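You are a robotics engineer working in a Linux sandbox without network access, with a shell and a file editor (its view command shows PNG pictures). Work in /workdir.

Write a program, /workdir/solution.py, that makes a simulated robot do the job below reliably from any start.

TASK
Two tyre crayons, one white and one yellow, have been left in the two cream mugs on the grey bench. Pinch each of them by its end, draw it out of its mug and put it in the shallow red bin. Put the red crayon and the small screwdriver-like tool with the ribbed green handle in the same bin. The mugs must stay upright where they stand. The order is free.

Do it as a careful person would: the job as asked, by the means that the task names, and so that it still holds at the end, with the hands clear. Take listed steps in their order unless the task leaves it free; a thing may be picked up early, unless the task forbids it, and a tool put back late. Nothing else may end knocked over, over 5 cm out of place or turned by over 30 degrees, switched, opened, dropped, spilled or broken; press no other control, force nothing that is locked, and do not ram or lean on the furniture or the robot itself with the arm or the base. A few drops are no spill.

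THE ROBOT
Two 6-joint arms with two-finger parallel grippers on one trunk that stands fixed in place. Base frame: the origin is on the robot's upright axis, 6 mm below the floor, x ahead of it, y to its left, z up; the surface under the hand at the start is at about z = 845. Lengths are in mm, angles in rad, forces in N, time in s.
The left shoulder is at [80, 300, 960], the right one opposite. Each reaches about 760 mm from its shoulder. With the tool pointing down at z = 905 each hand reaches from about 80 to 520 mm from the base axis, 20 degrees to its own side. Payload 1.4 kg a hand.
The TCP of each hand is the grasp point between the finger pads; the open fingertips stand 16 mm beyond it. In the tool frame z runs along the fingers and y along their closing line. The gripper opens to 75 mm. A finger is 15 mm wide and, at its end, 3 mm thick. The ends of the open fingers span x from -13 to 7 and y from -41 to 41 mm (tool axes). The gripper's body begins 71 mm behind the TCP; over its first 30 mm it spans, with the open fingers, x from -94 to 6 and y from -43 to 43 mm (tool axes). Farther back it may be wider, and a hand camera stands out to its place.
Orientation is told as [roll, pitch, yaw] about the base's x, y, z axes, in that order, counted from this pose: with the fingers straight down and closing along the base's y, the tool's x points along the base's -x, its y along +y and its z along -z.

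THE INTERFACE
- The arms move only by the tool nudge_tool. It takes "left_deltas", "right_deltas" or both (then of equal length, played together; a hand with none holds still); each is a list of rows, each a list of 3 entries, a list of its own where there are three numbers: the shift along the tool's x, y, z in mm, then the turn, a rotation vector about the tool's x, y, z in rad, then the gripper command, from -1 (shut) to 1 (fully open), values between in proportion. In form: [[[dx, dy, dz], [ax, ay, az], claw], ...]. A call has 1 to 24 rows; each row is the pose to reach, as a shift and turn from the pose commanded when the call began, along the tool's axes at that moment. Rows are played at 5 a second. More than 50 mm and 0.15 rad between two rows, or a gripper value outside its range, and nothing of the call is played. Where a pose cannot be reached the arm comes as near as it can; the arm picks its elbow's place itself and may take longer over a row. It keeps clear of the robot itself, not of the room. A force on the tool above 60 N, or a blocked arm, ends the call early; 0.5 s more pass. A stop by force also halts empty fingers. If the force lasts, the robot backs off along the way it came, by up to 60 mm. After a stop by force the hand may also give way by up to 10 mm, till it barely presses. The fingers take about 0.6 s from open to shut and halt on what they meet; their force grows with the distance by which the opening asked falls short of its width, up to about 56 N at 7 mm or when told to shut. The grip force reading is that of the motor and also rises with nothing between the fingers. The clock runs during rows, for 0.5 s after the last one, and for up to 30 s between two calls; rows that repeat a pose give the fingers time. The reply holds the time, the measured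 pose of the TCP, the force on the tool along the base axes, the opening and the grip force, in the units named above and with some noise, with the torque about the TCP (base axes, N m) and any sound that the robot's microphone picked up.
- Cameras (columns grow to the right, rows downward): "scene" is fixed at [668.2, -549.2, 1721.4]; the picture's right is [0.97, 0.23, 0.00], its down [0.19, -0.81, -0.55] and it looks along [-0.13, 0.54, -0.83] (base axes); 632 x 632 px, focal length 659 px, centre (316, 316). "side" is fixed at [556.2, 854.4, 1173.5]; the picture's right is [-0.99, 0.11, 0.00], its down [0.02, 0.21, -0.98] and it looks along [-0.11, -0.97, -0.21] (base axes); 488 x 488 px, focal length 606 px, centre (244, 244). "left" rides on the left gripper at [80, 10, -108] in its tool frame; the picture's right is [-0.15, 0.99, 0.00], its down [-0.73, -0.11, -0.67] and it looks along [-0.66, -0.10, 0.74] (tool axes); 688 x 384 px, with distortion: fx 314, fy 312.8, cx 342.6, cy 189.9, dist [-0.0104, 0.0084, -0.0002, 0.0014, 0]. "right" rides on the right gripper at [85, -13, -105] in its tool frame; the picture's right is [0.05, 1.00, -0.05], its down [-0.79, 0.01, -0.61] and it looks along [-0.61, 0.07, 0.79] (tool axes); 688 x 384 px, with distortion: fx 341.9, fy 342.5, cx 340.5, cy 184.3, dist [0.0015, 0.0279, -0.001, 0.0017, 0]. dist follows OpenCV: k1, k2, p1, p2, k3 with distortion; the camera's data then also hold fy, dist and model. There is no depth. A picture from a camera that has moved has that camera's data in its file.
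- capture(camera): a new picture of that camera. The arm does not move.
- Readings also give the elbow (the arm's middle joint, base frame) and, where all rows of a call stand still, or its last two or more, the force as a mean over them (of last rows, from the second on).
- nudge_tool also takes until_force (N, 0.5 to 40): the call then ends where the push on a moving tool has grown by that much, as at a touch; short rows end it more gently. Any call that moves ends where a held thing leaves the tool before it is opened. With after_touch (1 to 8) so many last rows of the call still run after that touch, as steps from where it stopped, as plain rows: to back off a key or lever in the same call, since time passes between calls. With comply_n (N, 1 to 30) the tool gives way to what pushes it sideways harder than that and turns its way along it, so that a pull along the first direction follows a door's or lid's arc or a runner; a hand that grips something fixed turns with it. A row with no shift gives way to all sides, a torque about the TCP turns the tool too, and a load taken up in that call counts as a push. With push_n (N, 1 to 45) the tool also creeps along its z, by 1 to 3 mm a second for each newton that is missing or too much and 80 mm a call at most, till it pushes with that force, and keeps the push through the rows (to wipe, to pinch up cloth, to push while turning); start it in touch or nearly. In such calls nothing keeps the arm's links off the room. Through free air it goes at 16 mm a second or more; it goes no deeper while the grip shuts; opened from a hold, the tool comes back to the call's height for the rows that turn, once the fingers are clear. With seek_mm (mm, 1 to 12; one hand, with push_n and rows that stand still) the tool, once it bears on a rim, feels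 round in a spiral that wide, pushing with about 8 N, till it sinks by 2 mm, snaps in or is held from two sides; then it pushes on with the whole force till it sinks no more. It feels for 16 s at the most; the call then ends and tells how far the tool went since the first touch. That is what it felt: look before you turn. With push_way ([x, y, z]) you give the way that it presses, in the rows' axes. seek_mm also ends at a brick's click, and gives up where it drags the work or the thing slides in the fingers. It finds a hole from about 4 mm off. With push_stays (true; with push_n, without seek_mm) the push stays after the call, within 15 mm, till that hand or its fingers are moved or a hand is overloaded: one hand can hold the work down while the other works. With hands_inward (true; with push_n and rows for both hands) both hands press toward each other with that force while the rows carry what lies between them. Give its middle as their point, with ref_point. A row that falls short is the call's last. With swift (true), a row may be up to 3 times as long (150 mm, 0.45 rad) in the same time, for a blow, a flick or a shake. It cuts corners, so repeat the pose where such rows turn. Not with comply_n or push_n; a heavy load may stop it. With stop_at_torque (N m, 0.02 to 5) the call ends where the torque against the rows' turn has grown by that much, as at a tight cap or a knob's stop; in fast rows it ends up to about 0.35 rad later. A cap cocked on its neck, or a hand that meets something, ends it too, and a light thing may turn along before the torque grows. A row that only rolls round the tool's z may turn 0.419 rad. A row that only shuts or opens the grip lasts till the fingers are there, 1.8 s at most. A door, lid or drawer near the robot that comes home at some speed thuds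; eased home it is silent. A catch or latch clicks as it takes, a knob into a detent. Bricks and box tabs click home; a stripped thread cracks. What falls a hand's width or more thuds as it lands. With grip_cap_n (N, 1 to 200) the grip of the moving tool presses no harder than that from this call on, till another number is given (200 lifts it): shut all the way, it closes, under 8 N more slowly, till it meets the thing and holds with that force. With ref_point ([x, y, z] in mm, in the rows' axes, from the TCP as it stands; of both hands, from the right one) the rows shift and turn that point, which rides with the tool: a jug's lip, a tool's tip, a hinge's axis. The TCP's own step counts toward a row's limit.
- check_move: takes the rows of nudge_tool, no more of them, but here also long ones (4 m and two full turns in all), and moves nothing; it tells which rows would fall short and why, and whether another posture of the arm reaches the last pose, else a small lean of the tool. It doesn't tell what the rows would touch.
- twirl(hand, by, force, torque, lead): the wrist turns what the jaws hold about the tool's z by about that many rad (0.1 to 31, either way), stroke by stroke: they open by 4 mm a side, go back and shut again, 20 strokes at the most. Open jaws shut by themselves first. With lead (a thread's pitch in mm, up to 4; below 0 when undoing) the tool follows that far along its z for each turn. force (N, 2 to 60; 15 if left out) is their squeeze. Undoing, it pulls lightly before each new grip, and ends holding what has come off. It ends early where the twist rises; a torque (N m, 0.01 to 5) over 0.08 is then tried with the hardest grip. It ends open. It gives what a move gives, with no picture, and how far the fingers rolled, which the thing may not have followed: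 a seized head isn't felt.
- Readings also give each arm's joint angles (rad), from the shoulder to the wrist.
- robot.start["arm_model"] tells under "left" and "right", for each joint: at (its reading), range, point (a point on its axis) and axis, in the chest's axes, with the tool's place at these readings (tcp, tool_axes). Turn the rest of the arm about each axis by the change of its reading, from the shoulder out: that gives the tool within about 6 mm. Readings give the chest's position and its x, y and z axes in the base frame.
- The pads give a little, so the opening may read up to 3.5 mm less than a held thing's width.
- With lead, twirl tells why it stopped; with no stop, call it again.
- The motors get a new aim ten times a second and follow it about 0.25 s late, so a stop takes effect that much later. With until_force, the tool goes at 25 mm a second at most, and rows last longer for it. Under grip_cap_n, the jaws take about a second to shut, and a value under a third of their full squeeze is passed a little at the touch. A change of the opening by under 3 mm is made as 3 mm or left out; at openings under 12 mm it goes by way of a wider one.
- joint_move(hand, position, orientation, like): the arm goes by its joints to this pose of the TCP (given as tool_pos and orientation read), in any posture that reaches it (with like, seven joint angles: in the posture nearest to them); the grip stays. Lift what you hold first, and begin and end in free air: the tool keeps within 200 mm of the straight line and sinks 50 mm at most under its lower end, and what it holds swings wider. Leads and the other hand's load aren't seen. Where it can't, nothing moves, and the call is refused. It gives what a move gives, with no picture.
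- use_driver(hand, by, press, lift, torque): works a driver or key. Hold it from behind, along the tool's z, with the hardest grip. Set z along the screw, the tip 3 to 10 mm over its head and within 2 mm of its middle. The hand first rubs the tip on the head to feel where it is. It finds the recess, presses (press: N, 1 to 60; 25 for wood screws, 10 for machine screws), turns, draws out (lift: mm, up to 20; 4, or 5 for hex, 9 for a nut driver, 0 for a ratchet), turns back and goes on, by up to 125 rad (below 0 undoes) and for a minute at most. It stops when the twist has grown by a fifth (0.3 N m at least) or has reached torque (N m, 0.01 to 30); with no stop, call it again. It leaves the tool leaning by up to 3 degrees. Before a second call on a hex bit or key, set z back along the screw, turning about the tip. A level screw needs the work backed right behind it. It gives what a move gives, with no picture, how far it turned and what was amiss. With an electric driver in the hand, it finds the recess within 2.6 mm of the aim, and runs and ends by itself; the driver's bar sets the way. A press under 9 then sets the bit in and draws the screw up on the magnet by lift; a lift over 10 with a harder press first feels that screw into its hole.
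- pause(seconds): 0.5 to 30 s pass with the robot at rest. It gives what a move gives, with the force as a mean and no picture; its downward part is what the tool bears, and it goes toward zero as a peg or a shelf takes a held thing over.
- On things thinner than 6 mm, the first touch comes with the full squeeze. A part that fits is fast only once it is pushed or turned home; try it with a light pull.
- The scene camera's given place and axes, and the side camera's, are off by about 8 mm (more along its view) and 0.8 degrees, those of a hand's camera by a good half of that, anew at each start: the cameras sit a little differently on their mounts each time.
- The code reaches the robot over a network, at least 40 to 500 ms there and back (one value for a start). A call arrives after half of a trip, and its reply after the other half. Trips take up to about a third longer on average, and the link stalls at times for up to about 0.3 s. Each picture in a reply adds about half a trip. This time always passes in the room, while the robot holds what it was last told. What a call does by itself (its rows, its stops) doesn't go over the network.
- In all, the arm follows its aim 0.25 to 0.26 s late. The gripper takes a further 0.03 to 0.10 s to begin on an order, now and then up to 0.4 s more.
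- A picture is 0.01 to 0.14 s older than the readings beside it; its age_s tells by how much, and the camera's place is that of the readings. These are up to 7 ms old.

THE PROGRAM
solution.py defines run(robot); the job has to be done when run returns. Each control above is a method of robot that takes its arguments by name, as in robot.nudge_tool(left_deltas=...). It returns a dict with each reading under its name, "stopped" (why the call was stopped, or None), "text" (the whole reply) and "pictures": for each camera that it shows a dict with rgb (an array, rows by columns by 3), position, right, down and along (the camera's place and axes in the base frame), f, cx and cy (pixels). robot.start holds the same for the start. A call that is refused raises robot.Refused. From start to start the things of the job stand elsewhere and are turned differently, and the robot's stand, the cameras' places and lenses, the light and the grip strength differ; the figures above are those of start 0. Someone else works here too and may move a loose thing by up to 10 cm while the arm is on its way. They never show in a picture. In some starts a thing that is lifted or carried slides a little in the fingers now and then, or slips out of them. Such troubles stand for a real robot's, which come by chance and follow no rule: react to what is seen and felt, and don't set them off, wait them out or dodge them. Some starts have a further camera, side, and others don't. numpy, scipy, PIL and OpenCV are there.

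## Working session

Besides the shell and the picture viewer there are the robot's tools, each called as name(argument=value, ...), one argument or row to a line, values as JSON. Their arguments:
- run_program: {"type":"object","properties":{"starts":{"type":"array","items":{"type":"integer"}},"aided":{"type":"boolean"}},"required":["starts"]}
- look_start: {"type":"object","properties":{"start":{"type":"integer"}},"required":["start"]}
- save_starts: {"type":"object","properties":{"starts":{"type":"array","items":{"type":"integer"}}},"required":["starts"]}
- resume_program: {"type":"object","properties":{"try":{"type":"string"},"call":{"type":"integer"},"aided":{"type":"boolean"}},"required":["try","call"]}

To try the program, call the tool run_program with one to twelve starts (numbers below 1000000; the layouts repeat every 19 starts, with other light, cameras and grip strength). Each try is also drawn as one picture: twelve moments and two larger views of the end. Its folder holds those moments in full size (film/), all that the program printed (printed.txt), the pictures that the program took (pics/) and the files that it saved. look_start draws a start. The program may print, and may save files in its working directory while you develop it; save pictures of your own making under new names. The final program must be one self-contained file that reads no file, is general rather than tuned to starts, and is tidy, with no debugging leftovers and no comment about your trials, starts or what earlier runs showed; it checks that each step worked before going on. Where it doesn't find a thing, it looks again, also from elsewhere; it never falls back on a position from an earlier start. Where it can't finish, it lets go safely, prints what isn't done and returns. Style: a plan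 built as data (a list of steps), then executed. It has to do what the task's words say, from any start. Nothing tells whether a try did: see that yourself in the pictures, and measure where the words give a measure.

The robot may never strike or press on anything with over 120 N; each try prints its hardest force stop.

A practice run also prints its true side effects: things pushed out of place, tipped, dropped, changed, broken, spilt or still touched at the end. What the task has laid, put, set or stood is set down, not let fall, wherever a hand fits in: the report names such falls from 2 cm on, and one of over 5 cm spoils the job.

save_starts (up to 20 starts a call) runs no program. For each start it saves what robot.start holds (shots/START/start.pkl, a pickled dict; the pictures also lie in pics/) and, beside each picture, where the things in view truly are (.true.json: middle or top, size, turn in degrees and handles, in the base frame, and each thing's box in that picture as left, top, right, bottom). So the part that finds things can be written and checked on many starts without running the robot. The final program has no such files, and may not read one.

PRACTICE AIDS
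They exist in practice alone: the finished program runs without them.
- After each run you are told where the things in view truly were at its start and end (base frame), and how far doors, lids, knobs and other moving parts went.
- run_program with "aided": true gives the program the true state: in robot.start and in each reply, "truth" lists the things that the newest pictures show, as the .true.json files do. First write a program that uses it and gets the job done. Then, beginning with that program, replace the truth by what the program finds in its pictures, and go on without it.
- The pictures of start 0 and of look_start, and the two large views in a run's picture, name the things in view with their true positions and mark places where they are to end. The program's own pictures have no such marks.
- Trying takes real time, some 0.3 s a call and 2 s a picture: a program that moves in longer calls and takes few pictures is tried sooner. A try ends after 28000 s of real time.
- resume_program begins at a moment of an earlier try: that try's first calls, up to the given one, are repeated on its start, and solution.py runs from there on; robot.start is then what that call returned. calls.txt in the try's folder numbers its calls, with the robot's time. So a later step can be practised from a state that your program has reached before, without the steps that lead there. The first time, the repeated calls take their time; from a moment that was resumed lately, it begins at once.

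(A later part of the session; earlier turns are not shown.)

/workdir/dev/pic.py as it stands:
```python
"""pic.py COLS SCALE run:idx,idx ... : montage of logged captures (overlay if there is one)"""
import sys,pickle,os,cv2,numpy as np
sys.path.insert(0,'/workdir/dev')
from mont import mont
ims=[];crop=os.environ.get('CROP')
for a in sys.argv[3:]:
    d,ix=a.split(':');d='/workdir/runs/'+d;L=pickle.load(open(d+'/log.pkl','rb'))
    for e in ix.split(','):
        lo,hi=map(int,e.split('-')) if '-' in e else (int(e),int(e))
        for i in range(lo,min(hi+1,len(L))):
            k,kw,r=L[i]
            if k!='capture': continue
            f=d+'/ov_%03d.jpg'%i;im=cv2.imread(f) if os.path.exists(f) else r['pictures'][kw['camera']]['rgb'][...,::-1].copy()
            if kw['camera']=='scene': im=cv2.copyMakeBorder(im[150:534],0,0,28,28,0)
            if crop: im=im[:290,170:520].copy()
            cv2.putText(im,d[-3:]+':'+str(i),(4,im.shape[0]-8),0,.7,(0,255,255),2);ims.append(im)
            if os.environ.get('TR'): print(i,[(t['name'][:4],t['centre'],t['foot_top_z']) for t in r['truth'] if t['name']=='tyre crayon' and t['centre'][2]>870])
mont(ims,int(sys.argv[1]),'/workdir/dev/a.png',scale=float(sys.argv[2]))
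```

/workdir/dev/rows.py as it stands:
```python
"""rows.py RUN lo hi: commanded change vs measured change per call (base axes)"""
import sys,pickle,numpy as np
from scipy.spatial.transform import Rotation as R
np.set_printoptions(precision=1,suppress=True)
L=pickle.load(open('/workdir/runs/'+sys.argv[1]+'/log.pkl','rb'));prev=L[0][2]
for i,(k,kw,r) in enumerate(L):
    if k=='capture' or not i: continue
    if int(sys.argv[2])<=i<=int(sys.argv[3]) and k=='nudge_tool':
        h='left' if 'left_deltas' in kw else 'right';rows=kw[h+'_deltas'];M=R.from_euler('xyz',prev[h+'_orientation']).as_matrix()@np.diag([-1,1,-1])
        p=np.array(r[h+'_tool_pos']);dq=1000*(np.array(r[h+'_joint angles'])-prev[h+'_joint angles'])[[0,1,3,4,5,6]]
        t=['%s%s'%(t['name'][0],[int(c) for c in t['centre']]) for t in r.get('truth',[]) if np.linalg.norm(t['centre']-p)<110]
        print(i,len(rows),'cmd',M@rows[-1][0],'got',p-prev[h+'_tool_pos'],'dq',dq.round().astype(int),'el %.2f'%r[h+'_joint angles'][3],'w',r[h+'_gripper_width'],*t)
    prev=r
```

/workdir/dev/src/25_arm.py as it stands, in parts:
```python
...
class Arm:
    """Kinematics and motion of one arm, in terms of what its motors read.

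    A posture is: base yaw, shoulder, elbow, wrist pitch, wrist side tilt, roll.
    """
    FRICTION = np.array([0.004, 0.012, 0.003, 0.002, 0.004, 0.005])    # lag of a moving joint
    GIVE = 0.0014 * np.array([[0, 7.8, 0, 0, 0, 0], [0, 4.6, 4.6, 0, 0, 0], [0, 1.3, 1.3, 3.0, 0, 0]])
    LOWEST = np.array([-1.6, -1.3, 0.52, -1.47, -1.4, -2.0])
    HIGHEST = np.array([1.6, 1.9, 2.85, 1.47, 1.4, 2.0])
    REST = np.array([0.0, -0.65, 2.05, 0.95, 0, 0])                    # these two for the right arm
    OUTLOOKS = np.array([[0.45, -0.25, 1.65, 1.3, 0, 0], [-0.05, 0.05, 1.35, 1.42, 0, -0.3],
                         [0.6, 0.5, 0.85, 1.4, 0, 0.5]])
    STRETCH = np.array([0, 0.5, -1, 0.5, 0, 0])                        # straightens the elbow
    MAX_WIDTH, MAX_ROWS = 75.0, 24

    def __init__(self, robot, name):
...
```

```bash
cd /workdir; sed -i 's/-1.3, 0.52, -1.47/-1.3, 0.74, -1.47/' dev/src/25_arm.py; python3 dev/rows.py 023_start19 150 165 | sed 's/  */ /g;s/\[ /[/g;s/, /,/g' | sed 's/dq.*el/el/'; python3 dev/pic.py 3 0.62 023_start1:21,23,25,27,30,34 023_start19:151-166
```

```text
150 8 cmd [0.1 2.1 -40.1] got [-1.8 4.5 -47.9] el 1.05 w 15.0 p[661,54,870] t[604,59,911]
152 1 cmd [1.5 -1.7 2.7] got [0.3 -0.9 -0.5] el 1.05 w 15.0 p[661,54,870] t[604,59,910]
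153 1 cmd [1.2 -0.8 3.2] got [1.3 -1. -1. ] el 1.06 w 15.0 p[661,54,870] t[605,59,909]
154 1 cmd [0. 0.2 4.1] got [-1.2 0.1 -1.1] el 1.06 w 15.0 p[661,54,870] t[605,58,908]
155 1 cmd [1.1 0.1 5.2] got [1.4 -0.8 2.9] el 1.06 w 15.0 p[661,54,870] t[605,58,911]
156 1 cmd [-0.3 0.8 2.4] got [-0.3 0.2 1.8] el 1.06 w 15.0 p[661,54,870] t[605,59,913]
157 8 cmd [-3.4 -1.7 -44.4] got [-0.6 0.1 -21.1] el 1.12 w 15.0 p[661,54,870] t[682,50,856] t[604,59,893]
159 1 cmd [1.5 -1.3 -0.3] got [0.1 -0.2 -0.1] el 1.12 w 15.0 p[661,54,870] t[682,50,856] t[604,59,893]
160 1 cmd [1.4 -1.1 -0.2] got [0.8 -0.4 -0.3] el 1.12 w 15.0 p[661,54,870] t[682,50,856] t[605,60,893]
161 1 cmd [0.7 -0.7 0.1] got [1.4 -0.4 0.6] el 1.12 w 15.0 p[661,54,870] t[682,50,856] t[606,59,893]
162 2 cmd [-0. -0. -0.] got [-0.1 0. -0.3] el 1.12 w 15.4 p[661,54,870] t[682,50,856] t[606,59,893]
163 15 cmd [50.9 4.3 -34.5] got [59. 9.6 -14.9] el 0.63 w 15.4 p[667,67,870] t[688,62,856] t[660,70,884]
165 2 cmd [-0. 0. 0.] got [-4.4 -3.3 -8.3] el 0.63 w 24.3 p[667,67,870] t[688,62,856] t[660,67,876]
```

View /workdir/dev/a.png

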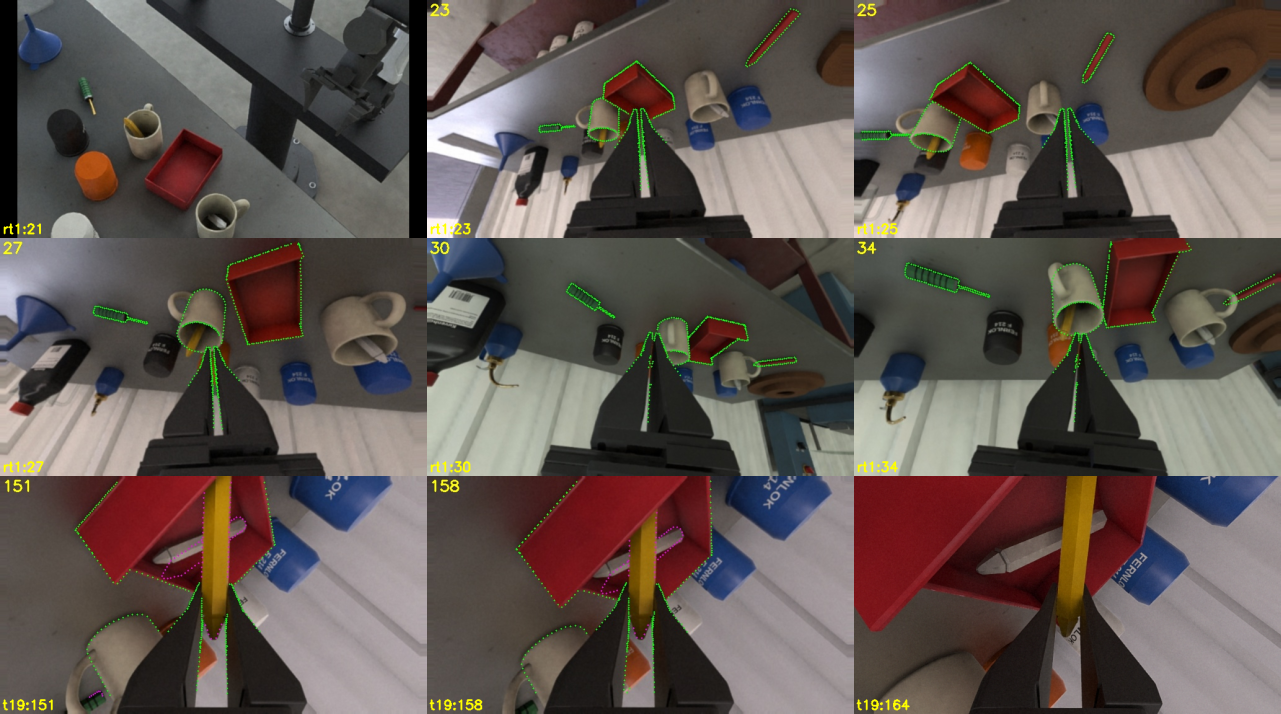

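```bash
cd /workdir && wc -l dev/src/*.py && cat dev/src/10_head.py dev/src/20_shapes.py dev/src/25_arm.py
```

```text
  104 dev/src/10_head.py
  138 dev/src/20_shapes.py
  155 dev/src/25_arm.py
  123 dev/src/30_pictures.py
  266 dev/src/40_world.py
  214 dev/src/45_find.py
  269 dev/src/60_plan.py
  350 dev/src/70_steps.py
   62 dev/src/80_run.py
 1681 total
"""Clear three tyre crayons and a valve core driver into the red bin.

The outlines of the things and of the fingers are fitted to every picture, which
tells where the things are and how far the arms' readings are off.  The job itself
is the list of steps that make_plan builds and run executes.

Units are mm, rad and N.  A pose is a 4 x 4 matrix; most functions also take stacks.
"""
import itertools
from collections import Counter
from contextlib import suppress
from dataclasses import dataclass, field

import cv2
import numpy as np
from scipy import ndimage
from scipy.spatial.transform import Rotation

HANDS = ("left", "right")
IN_MUGS = ("white crayon", "yellow crayon")
ON_BENCH = ("green tool", "red crayon")
X, Y, Z = np.eye(3)
TOOL_DOWN = np.diag([-1.0, 1.0, -1.0])
WORK_AREA = ((220, 900), (-620, 660))   # x and y range of the bench that is searched
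START_HEIGHT = 47.0                     # about how far over the bench the hands start
CELL = 10                               # size of a cell in the map of other things
HOVER, NEAR = 70.0, 22.0                # how high over its goal a hand stops to look
FIRM, LIGHT = 22.0, 4.0                 # squeeze to carry a thing, and to let it turn between the pads
APPROACH = 12.0                         # how much wider than a rod the fingers come to it, given the room
THINNEST = 5.5                          # fingers that close farther than this hold no rod
RELEASE = 8.0                           # how far the fingers open to let a thing go
ATTEMPTS = 7                            # how often the steps for one thing may fail


class Trouble(Exception):
    """A step did not work out as planned."""


# ----------------------------------------------------------------------------- geometry

def pose(rotation=np.eye(3), position=(0, 0, 0)):
    rotation, position = np.asarray(rotation, float), np.asarray(position, float)
    result = np.zeros(np.broadcast_shapes(rotation.shape[:-2], position.shape[:-1]) + (4, 4))
    result[..., :3, :3], result[..., :3, 3], result[..., 3, 3] = rotation, position, 1
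    return result


def shift(vector):
    return pose(position=vector)


def turn(axis, angle):
    """Rotation matrices about a unit axis."""
    vector = np.asarray(angle, float)[..., None] * axis
    return Rotation.from_rotvec(vector.reshape(-1, 3)).as_matrix().reshape(vector.shape + (3,))


def turn_about(point, axis, angle):
    return shift(point) @ pose(turn(axis, angle)) @ shift(-point)


def twist(vector):
    """The pose made of a shift and a rotation vector."""
    return pose(turn(vector[..., 3:], 1), vector[..., :3])


def frame(x_axis, y_axis):
    return np.stack(np.broadcast_arrays(x_axis, y_axis, np.cross(x_axis, y_axis)), -1)


def apply(transform, points):
    """Transforms points of shape (..., n, 3)."""
    return points @ np.swapaxes(transform[..., :3, :3], -1, -2) + transform[..., None, :3, 3]


def spot(transform, point):
    """Transforms one point."""
    return apply(transform, np.asarray(point, float)[..., None, :])[..., 0, :]


def norm(vectors):
    return np.sqrt(np.einsum("...i,...i", vectors, vectors))


def unit(vectors):
    return vectors / np.maximum(norm(vectors), 1e-9)[..., None]


def ramp(value, low, high):
    return np.clip((value - low) / (high - low), 0, 1)


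def lack(value, wanted):
    return np.maximum(wanted - value, 0)


def grid(*ranges):
    """All combinations of the given values, one to a row."""
    return np.stack(np.meshgrid(*ranges, indexing="ij"), -1).reshape(-1, len(ranges)).astype(float)


inverse = np.linalg.inv


# ------------------------------------------------------------------------------- shapes
# A shape has convex parts, given by their corners, from which its outline in a picture
# is drawn, and a distance function for what it hides and what would touch it.

def rings(profile, axis, sides):
    """Corners of a turned body, from (radius, place along the axis) pairs."""
    spokes = turn(axis, np.arange(sides) * 2 * np.pi / sides) @ Y
    return np.concatenate([radius * spokes + place * axis for radius, place in profile])


def box_distance(points, corners):
    beyond = np.maximum(corners.min(0) - points, points - corners.max(0))
    x, y, z = np.moveaxis(beyond, -1, 0)
    return norm(np.maximum(beyond, 0)) + np.minimum(np.maximum(np.maximum(x, y), z), 0)


def corner_distance(beside, over):
    """The distance from a block, for points so far beside it and over it."""
    return np.hypot(np.maximum(beside, 0), np.maximum(over, 0)) + np.minimum(np.maximum(beside, over), 0)


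class Mug:
    """Stands on its origin, with the handle toward x."""
    height, floor, lip, wall = 95.0, 7.0, 38.2, 2.0     # lip: middle radius; wall: half of it
    rest, middle, size_spread = 0.0, 48 * Z, 0.01
    parts = [rings([(35.6, 0), (38.1, 3), (40.2, 93), (39.6, 94.4), (38.2, 95)], Z, 48)]
    mouth = rings([(lip, height - wall)], Z, 48)
    handle = np.array([[x, 0.0, z] for x, z in ((48, 79), (54, 81), (59, 80), (63, 77), (69, 67),
                                                (72, 55), (69, 42), (63, 31), (54, 21))])

    def distance(self, points):
        x, y, z = np.moveaxis(points, -1, 0)
        radius, level = np.hypot(x, y), np.clip(z, 0, self.height - self.wall)
        side = np.hypot(radius - self.lip + 0.022 * (self.height - level), z - level) - self.wall
        return np.minimum(side, self.handle_distance(points))

    def handle_distance(self, points):
        x, y, z = np.moveaxis(points, -1, 0)
        return np.maximum(np.hypot(np.hypot(x - 41, z - 51) - 32, y) - 7, self.lip - x)

    def clearances(self, points):
        """Distances from the wall for what has to keep inside it, and for what has to keep outside."""
        inside, over = self.lip - norm(points[..., :2]), points[..., 2] - self.height + self.wall
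        within, without = (corner_distance(side * (inside + 0.022 * over), over) - self.wall for side in (1, -1))
        return [within, np.minimum(without, self.handle_distance(points))]

    def hides(self, points, eye):
        """Whether its wall stands between the points and an eye above them."""
        ray = eye - points
        a, b = (ray[..., :2]**2).sum(-1), (ray * points)[..., :2].sum(-1)
        square = b**2 - a * ((points[..., :2]**2).sum(-1) - (self.lip - 1)**2)
        first, second = ((-b + sign * np.sqrt(np.abs(square))) / a for sign in (-1, 1))
        crossing = np.where(first > 0, first, second)
        return (square > 0) & (crossing > 0) & (points[..., 2] + crossing * ray[..., 2] < self.height + 1)


class Bin:
    """Stands on its origin, long along x, with the low wall toward -y."""
    length, width, height, low, wall, floor = 76.5, 52.5, 46.5, 24.0, 2.5, 3.0
    rest, middle, size_spread, mouth = 0.0, 20 * Z, 0.04, None
    parts = [grid([-length, length], [-width, width], [0, floor]),
             grid([-length, length], [width - wall, width], [0, height]),
             grid([-length, length], [-width, wall - width], [0, low]),
             grid([-length, wall - length], [-width, width], [0, height]),
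             grid([length - wall, length], [-width, width], [0, height])]

    def distance(self, points):
        return np.min([box_distance(points, part) for part in self.parts[1:]], 0)

    def room(self, points):
        """How far inside the walls the points are, seen from above."""
        return (np.array([self.length, self.width]) - self.wall - np.abs(points[..., :2])).min(-1)

    def clearances(self, points):
        """Distances from the walls for what has to keep inside them, and for what has to keep outside."""
        room, z = self.room(points), points[..., 2]
        high_room = self.room(np.maximum(points, [-np.inf, 0, 0]))
        return [np.minimum(corner_distance(room, z - self.low), corner_distance(high_room, z - self.height)),
                corner_distance(-room - self.wall, z - self.height)]

    def hides(self, points, eye):
        """Whether a wall stands between points in the bin and an eye above them."""
        ray = (eye - points) / (eye - points)[..., 2:]
        low, high = (points + lack(points[..., 2:], top) * ray for top in (self.low, self.height))
        high[..., 1] = np.maximum(high[..., 1], 0)
        return np.minimum(self.room(low), self.room(high)) < 1


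class Rod:
    """A turned thing with its blunt end at the origin and its point toward x."""
    size_spread, mouth = 0.01, None

    def __init__(self, *profiles):
        self.parts = [rings(profile, X, 16) for profile in profiles]
        self.radii, self.places = np.concatenate(profiles).T
        self.rest, self.body = profiles[0][1]           # radius and length of the thick part
        self.length, self.middle = self.places[-1], self.body / 2 * X

    def radius(self, place):
        return np.interp(place, self.places, self.radii)

    def distance(self, points):
        side = norm(points[..., 1:]) - self.radius(points[..., 0])
        end = np.abs(points[..., 0] - self.length / 2) - self.length / 2
        return np.where(end > 0, np.hypot(end, np.maximum(side, 0)), side)

    def beads(self, count=13):
        """Centres and radii of balls that fill it."""
        places = np.linspace(self.rest / 2, self.length - 2, count)
        return places[:, None] * X, self.radius(places)


class Fingers:
    """Two wedges on the gripper's body, the given width apart, in the tool frame."""
    places = np.array([-62.0, -50.0, -46.0, -10.0, 0.0, 16.0])      # along the tool's z
    outer = np.array([24.0, 24.0, 22.3, 7.4, 5.7, 2.8])             # y beyond the pad
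    inner = np.array([3.4, 3.4, 3.1, 0.75, 0.1, 0.1])
    slant = np.array([-92.0, -92.0, -61.3, -28.1, -19.0, -4.5])     # x of the slanting edge
    edge, mouth = 6.5, None                                         # x of the straight edge

    def __init__(self, width):
        self.width = width
        self.parts = [self.corners(self.places[i:i + 2]) * [1, side, 1]
                      for side in (1, -1) for i in range(len(self.places) - 1)]
        self.parts.append(grid([-94, 12], [-56, 56], [-90, -63]))

    def corners(self, z):
        """The corners of the +y finger's cross-sections at the places z."""
        outer, inner, slant = (np.interp(z, self.places, v) for v in (self.outer, self.inner, self.slant))
        return np.concatenate([np.stack(np.broadcast_arrays(x, self.width / 2 + y, z), -1)
                               for x in (self.edge, slant) for y in (outer, inner)])


MUG, BIN = Mug(), Bin()
CRAYON = Rod([(8.1, 0), (8.1, 99), (2.0, 115)])
DRIVER = Rod([(10.7, 0), (10.7, 68)], [(1.7, 68.1), (1.7, 120)])


# --------------------------------------------------------------------------------- arms

class Arm:
    """Kinematics and motion of one arm, in terms of what its motors read.

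    A posture is: base yaw, shoulder, elbow, wrist pitch, wrist side tilt, roll.
    """
    FRICTION = np.array([0.004, 0.012, 0.003, 0.002, 0.004, 0.005])    # lag of a moving joint
    GIVE = 0.0014 * np.array([[0, 7.8, 0, 0, 0, 0], [0, 4.6, 4.6, 0, 0, 0], [0, 1.3, 1.3, 3.0, 0, 0]])
    LOWEST = np.array([-1.6, -1.3, 0.74, -1.47, -1.4, -2.0])
    HIGHEST = np.array([1.6, 1.9, 2.85, 1.47, 1.4, 2.0])
    REST = np.array([0.0, -0.65, 2.05, 0.95, 0, 0])                    # these two for the right arm
    OUTLOOKS = np.array([[0.45, -0.25, 1.65, 1.3, 0, 0], [-0.05, 0.05, 1.35, 1.42, 0, -0.3],
                         [0.6, 0.5, 0.85, 1.4, 0, 0.5]])
    STRETCH = np.array([0, 0.5, -1, 0.5, 0, 0])                        # straightens the elbow
    MAX_WIDTH, MAX_ROWS = 75.0, 24

    def __init__(self, robot, name):
        self.robot, self.name = robot, name
        model, chest = robot.start["arm_model"][name], robot.start["chest position"]
        base, shoulder, _, elbow, pitch, tilt, roll = np.array(model["point"]) + chest
        roll_axis, forearm = np.array(model["axis"][6]), pitch - elbow
        wrist = roll + roll_axis * ((tilt - roll) @ roll_axis)
        self.base = np.array([base[0], base[1], shoulder[2]])
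        self.offset = norm(shoulder - self.base)
        self.links = norm(np.array([elbow - shoulder, forearm, wrist - pitch]))
        self.crook = model["at"][1] + model["at"][3] - np.arctan2(norm(forearm[:2]), forearm[2])
        self.wrist = np.array(model["tool_axes"]) @ (wrist - model["tcp"] - chest)
        mirror = [-1, 1, 1, 1, -1, -1] if name == "left" else 1
        self.rest, self.outlooks = self.REST * mirror, self.OUTLOOKS * mirror
        self.read(robot.start)
        self.camera = spot(inverse(self.forward(self.posture)), robot.start["pictures"][name]["position"])
        self.aim, self.opening = self.posture, min(self.width, self.MAX_WIDTH)
        self.astray = False     # whether the robot's own aim may differ from the one kept here

    def slopes(self, posture):
        """The angles of upper arm, forearm and last link from the upright."""
        return np.cumsum(posture[..., 1:4], -1) - [0, self.crook, 0]

    def sag(self, posture):
        """About how far each joint gives under the arm's weight."""
        return np.sin(self.slopes(posture)) @ self.GIVE

    def joints(self, posture):
        """The places of the elbow and of the two wrist joints."""
        slopes, yaw = self.slopes(posture), posture[..., :1]
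        out = self.offset + np.cumsum(np.sin(slopes) * self.links, -1)
        up = np.cumsum(np.cos(slopes) * self.links, -1)
        return self.base + np.stack([out * np.cos(yaw), out * np.sin(yaw), up], -1)

    def forward(self, posture):
        yaw, shoulder, elbow, pitch, tilt, roll = np.moveaxis(posture, -1, 0)
        rotation = turn(Z, yaw) @ turn(Y, shoulder + elbow + pitch) @ turn(X, tilt) @ turn(Z, roll)
        return pose(rotation, self.joints(posture)[..., 2, :] - rotation @ self.wrist)

    def backward(self, tool):
        """The posture for a tool pose; the elbow comes out straight where it is too far."""
        wrist = spot(tool, self.wrist) - self.base
        yaw = np.arctan2(wrist[..., 1], wrist[..., 0])
        rest = turn(Z, -yaw) @ tool[..., :3, :3]
        slope = np.arctan2(rest[..., 0, 2], rest[..., 2, 2]) % (2 * np.pi)
        tilt = -np.arcsin(np.clip(rest[..., 1, 2], -1, 1))
        roll = np.arctan2(rest[..., 1, 0], rest[..., 1, 1])
        upper, fore, last = self.links
        out = norm(wrist[..., :2]) - self.offset - last * np.sin(slope)
        up = wrist[..., 2] - last * np.cos(slope)
        bend = np.arccos(np.clip((out**2 + up**2 - upper**2 - fore**2) / (2 * upper * fore), -1, 1))
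        shoulder = np.arctan2(out, up) - np.arctan2(fore * np.sin(bend), upper + fore * np.cos(bend))
        elbow = bend + self.crook
        return np.stack([yaw, shoulder, elbow, slope - shoulder - elbow, tilt, roll], -1)

    def slack(self, posture):
        """How far the posture is from the nearest joint limit; below 0 it is out of reach."""
        return np.minimum(posture - self.LOWEST, self.HIGHEST - posture).min(-1)

    def read(self, reply):
        rotation = Rotation.from_euler("xyz", reply[f"{self.name}_orientation"]).as_matrix()
        self.posture = self.backward(pose(rotation @ TOOL_DOWN, reply[f"{self.name}_tool_pos"]))
        self.width, self.angles = reply[f"{self.name}_gripper_width"], reply[f"{self.name}_joint angles"]

    def play(self, aims, openings=None, **options):
        """Sends one row for each aim."""
        openings = np.broadcast_to(self.opening if openings is None else openings, len(aims))
        for first in range(0, len(aims), self.MAX_ROWS):
            batch = slice(first, first + self.MAX_ROWS)
            steps = inverse(self.forward(self.aim)) @ self.forward(np.array(aims[batch]))
            rows = [[step[:3, 3].tolist(), Rotation.from_matrix(step[:3, :3]).as_rotvec().tolist(),
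                     float(2 * opening / self.MAX_WIDTH - 1)]
                    for step, opening in zip(steps, openings[batch])]
            reply = self.robot.nudge_tool(**{f"{self.name}_deltas": rows}, **options)
            self.read(reply)
            self.aim, self.opening = aims[batch][-1], openings[batch][-1]
            if reply["stopped"] or "out of reach" in reply["text"]:
                self.aim, self.astray = self.posture, True
                print("   ASTRAY", reply["stopped"], [l for l in reply["text"].split("\n") if "reach" in l])  #DEV
            if self.astray:
                self.anchor()
            if reply["stopped"]:
                raise Trouble(f"the {self.name} arm was stopped: {reply['stopped']}")

    def anchor(self):
        """Gives the arm an absolute aim where it stands, so that rows count from a known pose."""
        tool = self.forward(self.posture)
        orientation = Rotation.from_matrix(tool[:3, :3] @ TOOL_DOWN).as_euler("xyz")
        with suppress(self.robot.Refused):
            reply = self.robot.joint_move(hand=self.name, position=tool[:3, 3].tolist(),
                                          orientation=orientation.tolist(), like=list(self.angles))
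            self.aim, self.astray = self.posture, False
            self.read(reply)

    def grip(self, opening, force=200):
        self.play([self.aim] * 2, opening, grip_cap_n=force)

    def lead(self):
        """How far each joint's aim is ahead of it, less the stretch that a nearly straight arm leaves out."""
        ahead, limit = self.aim - self.posture, 2 * self.FRICTION[2]
        return ahead + self.STRETCH * (ahead[2] - np.clip(ahead[2], -limit, limit))

    def follow(self, postures, pace=30.0, opening=None):
        """Moves through the postures at about pace mm a row, leading each joint by its lag."""
        overstretch = lack(np.asarray(postures)[:, 2:3], self.LOWEST[2] - 0.04)
        path = np.vstack([self.posture, postures - overstretch * self.STRETCH])
        if self.slack(path[1:]).min() < -0.045:
            raise Trouble(f"the {self.name} arm cannot reach that far")
        tools = self.forward(path)
        steps = inverse(tools[:-1]) @ tools[1:]
        lengths = np.maximum(norm(steps[:, :3, 3]), 350 * Rotation.from_matrix(steps[:, :3, :3]).magnitude())
        way = np.concatenate([[0], np.cumsum(lengths + 1e-6)])
        count = int(way[-1] / pace) + 3
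        speeds = np.minimum(np.minimum(np.arange(count) + 1, count - np.arange(count)), 3)
        shares = np.concatenate([[0], np.cumsum(speeds)]) / speeds.sum()
        rows = np.stack([np.interp(shares * way[-1], way, joint) for joint in path.T], -1)
        lead = np.clip(self.lead(), -2 * self.FRICTION, 2 * self.FRICTION)
        aims = [self.posture + lead]
        for before, after in zip(rows, rows[1:]):
            wanted = np.sign(after - before) * self.FRICTION
            lacking = np.where((wanted - lead) * wanted > 0, wanted - lead, 0)
            lead = lead + lacking * ramp(np.abs(after - before), 0, 0.003)
            aims.append(after + lead)
        self.play(aims, opening)

    def settle(self, posture, tolerance=1.0):
        """Works off what friction has left of the way there, mainly with the light wrist joints."""
        goal, ease = self.forward(posture)[:3, 3], np.array([0.3, 0.35, 0.5, 1, 1, 0])
        for _ in range(5):
            places = self.forward(self.posture + 1e-3 * ease * np.eye(7, 6, -1))[:, :3, 3]
            error, slopes = goal - places[0], (places[1:] - places[0]) / 1e-3
            if _ == 0: e0 = error  #DEV
            if norm(error) < tolerance or np.abs(self.lead()).max() > 0.035:
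                break
            change = ease * (slopes @ np.linalg.solve(slopes.T @ slopes + 50**2 * np.eye(3), error))
            self.play([self.aim + np.clip(change, -0.025, 0.025)])
        print("   settle", _, e0.round(1), (goal - self.forward(self.posture)[:3, 3]).round(1), (1000 * (self.aim - self.posture)).round())  #DEV
```

```bash
cd /workdir && cat dev/src/30_pictures.py dev/src/40_world.py
```

```text
# ----------------------------------------------------------------------------- pictures
# A tone is brightness, red less green and green less blue, in logarithms and counted from
# the grey of the bench.  A colour gives for each of these where it fades in and out.

ANY = (-9, -8, 8, 9)
VIVID = ("red", "green", "yellow")
COLOURS = {
    "red": (ANY, (0.4, 0.65, 8, 9), (-9, -8, 0.45, 0.7)),
    "green": (ANY, (-9, -8, -0.25, -0.1), (-0.1, 0.1, 8, 9)),
    "yellow": (ANY, (-0.3, -0.1, 0.35, 0.5), (0.3, 0.6, 8, 9)),
    "brass": (ANY, (-0.1, 0.0, 0.35, 0.5), (0.1, 0.3, 8, 9)),
    "cream": ((-0.4, 0.15, 8, 9), (-0.25, -0.12, 0.15, 0.35), (-0.2, -0.02, 0.3, 0.45)),
    "chalk": ((0.2, 0.45, 8, 9), (-0.25, -0.12, 0.2, 0.45), (-0.35, -0.2, 0.15, 0.35)),
    "white": ((-0.7, -0.2, 8, 9), (-0.25, -0.12, 0.2, 0.45), (-0.35, -0.2, 0.15, 0.35)),
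    "black": ((-9, -8, 0.0, 1.2), (-0.5, -0.25, 0.25, 0.6), (-0.6, -0.3, 0.3, 0.6)),
    "grey": ((-0.55, -0.45, 8, 9), (-0.3, -0.2, 0.1, 0.25), (-0.4, -0.3, 0.1, 0.2)),
}


def likeness(tones, colours):
    """From 0 to 1, how much the tones look like one of the colours."""
    return np.max([np.prod([np.interp(tones[..., i], fades, [0, 1, 1, 0])
                            for i, fades in enumerate(COLOURS[colour])], 0)
                   for colour in colours.split()], 0)


def sample(image, pixels):
    rows = pixels.reshape(-1, pixels.shape[-2], 2).astype(np.float32)
    values = [cv2.remap(image, some, None, cv2.INTER_LINEAR, borderMode=cv2.BORDER_REPLICATE)
              for some in np.array_split(rows, len(rows) // 30000 + 1)]
    return np.concatenate(values).reshape(pixels.shape[:-1] + image.shape[2:])


class Picture:
    """An undistorted picture, with the readings of the arm that carries its camera."""

    def __init__(self, camera, data, arm):
        self.camera = camera
        self.focal = np.array([data["f"], data.get("fy", data["f"])])
        self.centre = np.array([data["cx"], data["cy"]])
        self.size = np.array(data["rgb"].shape[1::-1])
        lens = np.block([[np.diag(self.focal), self.centre[:, None]], [Z]])
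        source, _ = cv2.initUndistortRectifyMap(lens, np.array(data.get("dist", [0.0] * 5)), None,
                                                lens, tuple(self.size), cv2.CV_32FC2)
        self.rgb = cv2.GaussianBlur(sample(data["rgb"].astype(np.float32), source), (0, 0), 0.7)
        red, green, blue = np.moveaxis(np.log(self.rgb + 8), -1, 0)
        self.tones = np.dstack([(red + green + blue) / 3, red - green, green - blue])
        axes = Rotation.from_matrix(np.transpose([data["right"], data["down"], data["along"]]))
        self.mount = self.nominal = pose(axes.as_matrix(), data["position"])
        inside = ((source > 0) & (source < self.size - 1)).all(-1)
        self.valid = self.unhidden = ndimage.binary_erosion(inside, iterations=4).astype(np.uint8)
        if arm:
            self.posture, self.fingers = arm.posture, Fingers(arm.width)
            self.mount = inverse(arm.forward(arm.posture)) @ self.nominal

    def project(self, points):
        """The pixels of points in the camera's frame."""
        return points[..., :2] / np.maximum(points[..., 2:], 5) * self.focal + self.centre

    def silhouette(self, shape, placing, margin=0):
        mask = np.zeros_like(self.valid)
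        for part in shape.parts:
            corners = np.round(8 * self.project(apply(placing, part))).astype(np.int32)
            cv2.fillConvexPoly(mask, cv2.convexHull(corners), 1, shift=3)
        return cv2.dilate(mask, np.ones((2 * margin + 1,) * 2, np.uint8))

    def border(self, corners, placing):
        """Points round a convex part as the camera sees it, and their outward directions."""
        seen = apply(placing, corners)
        pixels = self.project(seen)
        loop = cv2.convexHull(pixels.astype(np.float32), returnPoints=False)[:, 0]
        loop = np.append(loop, loop[0])
        sides = np.diff(pixels[loop], axis=0)
        way = np.concatenate([[0], np.cumsum(np.minimum(norm(sides), 400) + 1e-6)])
        stops = np.arange(0.5, way[-1], np.clip(way[-1] / 60, 3, 8))
        points = np.stack([np.interp(stops, way, axis) for axis in corners[loop].T], -1)
        return points, unit(sides[np.searchsorted(way, stops) - 1, ::-1] * [1, -1])

    def outline(self, shape, placing):
        """The same for a whole shape, with the near lip of its mouth if that is seen from above."""
        borders = [self.border(part, placing) for part in shape.parts]
        points, outward = (np.concatenate(values) for values in zip(*borders))
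        own = self.silhouette(shape, placing)
        outer = sample(own, self.project(apply(placing, points)) + 2.5 * outward) == 0
        points, outward = points[outer], outward[outer]
        eye = inverse(placing)[:3, 3]
        if shape.mouth is not None and unit(eye - shape.height * Z)[2] > 0.12:
            lip, away = self.border(shape.mouth, placing)
            across = away @ placing[:2, :3]
            near = (across * unit(lip * [1, 1, 0])).sum(-1) > 0
            near &= unit(lip[:, :2]) @ unit(eye[:2]) > 0.45
            points = np.vstack([points, (lip - shape.wall * across)[near]])
            outward = np.vstack([outward, -away[near]])
        return points, outward

    def evidence(self, pixels, outward, colours, span=1.8):
        """From 0 to 1, how much each place looks like the edge of a thing of that colour."""
        inner, outer = (sample(self.tones, pixels + side * outward) for side in (-span, span))
        contrast = norm(inner - outer)
        return likeness(inner, colours) * contrast**2 / (contrast**2 + 0.1**2)

    def contour(self, pixels, outward, colours, span=1.8):
        """The same where the thing's main colour also has to end at that edge."""
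        beyond = sample(self.tones, pixels + 2.5 * span * outward)
        return self.evidence(pixels, outward, colours, span) * (1 - likeness(beyond, colours.split()[0]))

    def edges(self, pixels, outward, colours, reach):
        """The nearest such edges along the outward directions, and how sure each is."""
        steps = np.arange(-reach - 2, reach + 3.1, 0.5)
        lines = pixels[:, None] + steps[:, None] * outward[:, None]
        lines = lines + np.array([-1.5, 0, 1.5])[:, None, None, None] * outward[:, None, ::-1] * [1, -1]
        tones, rgb = sample(self.tones, lines).mean(0), sample(self.rgb, lines).mean(0)
        contrast, change = (norm(np.gradient(values, 0.5, axis=1)) for values in (tones, rgb))
        merit = (contrast >= ndimage.maximum_filter1d(contrast, 5, axis=1)) * ramp(contrast, 0.012, 0.06)
        merit = merit * np.roll(likeness(tones, colours), 4, axis=1) * (np.abs(steps) <= reach)
        if colours.split()[0] in VIVID:
            merit = merit * (1 - np.roll(likeness(tones, colours.split()[0]), -6, axis=1))
        best = (merit * np.exp(-(steps / reach)**2)).argmax(1)
        weights = change**2 * (np.abs(steps - steps[best, None]) < 1.6) + 1e-9
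        offsets = weights @ steps / weights.sum(1)
        return pixels + offsets[:, None] * outward, merit[np.arange(len(best)), best]


# ------------------------------------------------------------------ what is where

@dataclass(eq=False)
class Thing:
    name: str
    shape: object
    colours: str
    carrier: object = None      # a hand's name, another thing, or None for the bench
    base: np.ndarray = None     # its pose on the carrier; None while it has not been found
    views: dict = field(default_factory=dict)   # the last pictures that showed it, with its pose in them
    pivot: float = 0.0          # the place along its x about which it may turn


class Belief:
    """A normal distribution over named groups of unknowns."""

    def __init__(self):
        self.slots, self.mean, self.covariance = {}, np.zeros(0), np.zeros((0, 0))

    def reset(self, name, spreads):
        if name not in self.slots:
            self.slots[name] = len(self.mean) + np.arange(len(spreads))
            self.mean, self.covariance = (np.pad(v, (0, len(spreads))) for v in (self.mean, self.covariance))
        slot = self.slots[name]
        self.mean[slot] = self.covariance[slot] = self.covariance[:, slot] = 0
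        self.loosen(name, spreads)

    def loosen(self, name, spreads):
        self.covariance[self.slots[name], self.slots[name]] += np.square(spreads) + 1e-10

    def get(self, name, state=None):
        return (self.mean if state is None else state)[..., self.slots[name]]

    def slopes(self, function, state):
        """The value of a function of the unknowns and its derivatives."""
        values = function(state + 1e-5 * np.eye(len(state) + 1, len(state), -1))
        return values[0], (values[1:] - values[0]).T / 1e-5

    def update(self, state, errors, slopes, weights):
        """The mean, covariance and surprise that follow from errors measured at the state."""
        prior = inverse(self.covariance)
        covariance = inverse(prior + slopes.T * weights @ slopes)
        change = covariance @ (slopes.T * weights) @ (slopes @ (state - self.mean) - errors)
        return self.mean + change, (covariance + covariance.T) / 2, np.sqrt(change @ prior @ change)


class World:
    """The things' poses and the errors of arms and cameras, estimated together from pictures."""
    FREE = [12, 12, 0.2, 0.002, 0.002, 0.15]    # spread of a thing newly found on a level surface
    ARM_ERRORS = {"base": [12, 12, 12, 0.01, 0.01, 0], "joints": [0.015] * 3 + [0.05] * 3,
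                  "play": [0.0012] * 3 + [0.003] * 3, "sag": [0.6] * 6, "mount": [4, 4, 7] + [0.007] * 3}

    def __init__(self, robot, arms):
        self.robot, self.arms = robot, arms
        self.bin = Thing("red bin", BIN, "red")
        self.mugs = [Thing(f"{side} mug", MUG, "cream") for side in HANDS]
        self.rods = {name: Thing(name, shape, colours) for name, shape, colours in (
            ("green tool", DRIVER, "green brass"), ("red crayon", CRAYON, "red"),
            ("yellow crayon", CRAYON, "yellow"), ("white crayon", CRAYON, "chalk white"))}
        self.things = [self.bin, *self.mugs, *self.rods.values()]
        self.level = min(arm.forward(arm.posture)[2, 3] for arm in arms.values()) - START_HEIGHT
        self.greys, self.clutter = {}, None
        self.tried = []     # tool poses at which the present move has not worked out
        self.belief = Belief()
        self.belief.reset("bench", [10])
        self.belief.reset("girth", [0])
        self.belief.reset("scene", [8, 8, 14, 0.015, 0.015, 0.015])
        for hand, name in itertools.product(HANDS, self.ARM_ERRORS):
            self.belief.reset((hand, name), self.ARM_ERRORS[name])
        for thing in self.things:
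            self.belief.reset(thing, np.zeros(6))
            self.belief.reset((thing, "size"), [thing.shape.size_spread])

    def known(self):
        return [thing for thing in self.things if thing.base is not None]

    def bench(self, state=None):
        return self.level + self.belief.get("bench", state)[..., 0]

    def misreading(self, hand, posture, state=None):
        joints, play, sag = (self.belief.get((hand, name), state) for name in ("joints", "play", "sag"))
        return joints + play + (1 + sag) * self.arms[hand].sag(posture)

    def footing(self, hand, state=None):
        base = self.arms[hand].base
        return shift(base) @ twist(self.belief.get((hand, "base"), state)) @ shift(-base)

    def tool(self, hand, posture=None, state=None):
        """Where the tool truly is at a posture as read."""
        arm = self.arms[hand]
        posture = arm.posture if posture is None else posture
        return self.footing(hand, state) @ arm.forward(posture + self.misreading(hand, posture, state))

    def posture(self, hand, tool):
        """The posture as read at which the tool truly has that pose."""
        posture = self.arms[hand].backward(inverse(self.footing(hand)) @ tool)
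        return posture - self.misreading(hand, posture)

    def camera(self, picture, state=None):
        if picture.camera not in HANDS:
            return picture.mount @ twist(self.belief.get("scene", state))
        error = twist(self.belief.get((picture.camera, "mount"), state))
        return self.tool(picture.camera, picture.posture, state) @ picture.mount @ error

    def pose(self, item, state=None):
        """The pose of a thing, a hand or the bench."""
        if item is None:
            return shift(np.multiply.outer(self.bench(state), Z))
        if item in HANDS:
            return self.tool(item, state=state)
        placed = self.pose(item.carrier, state) @ item.base
        if item not in self.things:
            return placed
        return placed @ shift(item.pivot * X) @ twist(self.belief.get(item, state)) @ shift(-item.pivot * X)

    def scale(self, thing, state=None):
        """The thing's size; a six-sided crayon also looks thicker from one side than from another."""
        if thing not in self.things:
            return pose()
        girth = self.belief.get("girth", state) * (Y + Z) * (thing.shape is CRAYON)
        return pose((1 + self.belief.get((thing, "size"), state) + girth)[..., None] * np.eye(3))

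    def solid(self, thing, state=None):
        """Carries the thing's shape to its true place and size."""
        return self.pose(thing, state) @ self.scale(thing, state)

    def middle(self, thing):
        return spot(self.pose(thing), thing.shape.middle)

    def put(self, thing, carrier, where, spreads, pivot=None):
        thing.base, thing.carrier, thing.views = inverse(self.pose(carrier)) @ where, carrier, {}
        thing.pivot = thing.shape.middle[0] if pivot is None else pivot
        self.belief.reset(thing, spreads)

    def forget(self, thing):
        thing.base, thing.carrier, thing.views = None, None, {}

    def correct(self, thing, change):
        """Moves the estimate of a thing in its own frame and keeps its pictures."""
        views = {picture: placing @ change for picture, placing in thing.views.items()}
        self.put(thing, thing.carrier, self.pose(thing) @ change, np.multiply(self.FREE, 0.25))
        thing.views = views

    def distance(self, points, things):
        """How far the points are from the nearest of the things, up to 85 mm."""
        result = np.full(points.shape[:-1], 85.0)
        for thing in things:
            near = norm(points - self.middle(thing)) < 165
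            distances = thing.shape.distance(apply(inverse(self.solid(thing)), points[near]))
            result[near] = np.minimum(result[near], distances)
        return result

    def visible(self, picture, thing, camera, solid):
        """The part of the thing's outline that nothing known hides, and its share of the whole."""
        placing = inverse(camera) @ solid
        points, outward = picture.outline(thing.shape, placing)
        seen = apply(placing, points)
        pixels = picture.project(seen)
        if not len(points):
            return points, pixels, outward, 0
        if thing in self.things:
            free = (sample(picture.unhidden, pixels) > 0) & (seen[:, 2] > 30)
        else:
            free = (sample(picture.valid, pixels) > 0) & (points[:, 2] > -28)
        starts = apply(solid, points)
        rays, lengths = unit(camera[:3, 3] - starts), norm(camera[:3, 3] - starts)
        for other in self.known():
            offsets = spot(self.solid(other), other.shape.middle) - starts
            along = (offsets * rays).sum(-1)
            near = free & (norm(offsets - along[:, None] * rays) < 100) & (along > -100) & (along < lengths + 100)
            if other is not thing and near.any():
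                steps = np.clip(along[near, None] + np.arange(-99, 100, 3), 4, lengths[near, None])
                trail = starts[near, None] + steps[..., None] * rays[near, None]
                free[near] = self.distance(trail, [other]).min(-1) > 0.6
        return points[free], pixels[free], outward[free], free.mean()

    def match(self, picture, thing, needed=0.45):
        """Fits the thing's outline near where it is expected.

        Gives the share of the outline that was found, or None where too little is in view.
        """
        self.belief.reset("girth", [0.06])
        belief, state = self.belief, self.belief.mean

        def view(state):
            return self.visible(picture, thing, self.camera(picture, state), self.solid(thing, state))

        def project(states):
            placings = inverse(self.camera(picture, states)) @ self.solid(thing, states)
            return picture.project(apply(placings, points))

        points, pixels, outward, share = view(state)
        if len(points) < 10:
            return None
        _, slopes = belief.slopes(lambda states: project(states).mean(1), state)
        spread = slopes @ belief.covariance @ slopes.T + np.eye(2)
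        limits = np.minimum(np.sqrt(np.diag(spread)) * 3.5, 90) // 1.5
        zoom = picture.focal[0] / norm(self.camera(picture)[:3, 3] - apply(self.solid(thing), points).mean(0))
        if limits.max() > max(20, 14 * zoom) and share < 0.6 and thing.carrier is None:
            return None
        shifts = 1.5 * grid(*(np.arange(-limit, limit + 1) for limit in limits))
        merit = picture.evidence(pixels + shifts[:, None], outward, thing.colours, 2.5).mean(1)
        pixels = pixels + shifts[np.argmax(merit - 0.01 * (shifts @ inverse(spread) * shifts).sum(1))]
        for reach in (8, 6, 4, 3, 2)[0 if limits.max() > 8 else 2:]:
            edges, sureness = picture.edges(pixels, outward, thing.colours, reach)
            misses = ((pixels - edges) * outward).sum(1) / 2
            for _ in range(3):
                errors, slopes = belief.slopes(lambda states: ((project(states) - edges) * outward).sum(-1), state)
                weights = sureness / ((reach / 3)**2 + misses**2) * min(1, 16 / len(points))
                better, covariance, surprise = belief.update(state, errors, slopes, weights)
                state, misses = better, errors + slopes @ (better - state)
            points, pixels, outward, _ = view(state)
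            if len(points) < 8:
                return 0
        edges, sureness = picture.edges(pixels, outward, thing.colours, 2)
        support = np.mean((sureness > 0.2) & (norm(edges - pixels) < 1.5))
        self.last = (support, surprise, len(points))  #DEV
        if support < needed or surprise > 7:
            return 0
        belief.mean, belief.covariance = state, covariance
        belief.reset("girth", [0])
        return support

    def capture(self, camera):
        picture = Picture(camera, self.robot.capture(camera=camera)["pictures"][camera], self.arms.get(camera))
        if camera not in self.greys:
            bench = grid(np.arange(350, 700, 10), np.arange(-350, 350, 10), [self.bench()])
            pixels = picture.project(apply(inverse(picture.nominal), bench))
            self.greys[camera] = np.median(sample(picture.tones, pixels)[sample(picture.valid, pixels) > 0], 0)
        picture.tones -= self.greys[camera]
        if camera in HANDS:
            picture.trust = self.match(picture, Thing("fingers", picture.fingers, "black", camera, pose()), 0.8)
            placing = inverse(self.camera(picture)) @ self.tool(camera)
            picture.unhidden = picture.valid & ~picture.silhouette(picture.fingers, placing, 4)
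        return picture

    def fit(self, picture):
        """Fits all known things to the picture, doubting the arm's errors anew if they fit badly."""
        belief, hand = self.belief, picture.camera
        before, outcomes = (belief.mean, belief.covariance), []
        things = [thing for thing in self.known() if thing.carrier in (None, *self.mugs)]
        for doubt in (0.01, 0.3, 1) if hand in HANDS else (0,):
            belief.mean, belief.covariance = (values.copy() for values in before)
            if doubt:
                belief.reset((hand, "play"), self.ARM_ERRORS["play"])
                for name in ("base", "joints"):
                    belief.loosen((hand, name), np.multiply(doubt, self.ARM_ERRORS[name]))
            shares = {thing: self.match(picture, thing) for thing in things[::-1 if doubt == 1 else 1]}
            found = [thing for thing in shares if shares[thing]]
            if not outcomes or len(found) > 1:
                merit = sum(shares[thing] for thing in found) - 0.4 * bool(outcomes)
                outcomes.append((merit, belief.mean, belief.covariance, shares))
            if sum(share - 0.7 for share in shares.values() if share is not None) >= 0:
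                break
        _, belief.mean, belief.covariance, shares = max(outcomes, key=lambda outcome: outcome[0])
        picture.pose = self.camera(picture)
        picture.missing = [thing for thing in shares if shares[thing] == 0]
        picture.shares = shares  #DEV
        for thing in filter(shares.get, shares):
            self.note(picture, thing)

    def note(self, picture, thing):
        thing.views = dict(list(thing.views.items())[-7:])
        thing.views[picture] = inverse(self.camera(picture)) @ self.pose(thing)
```

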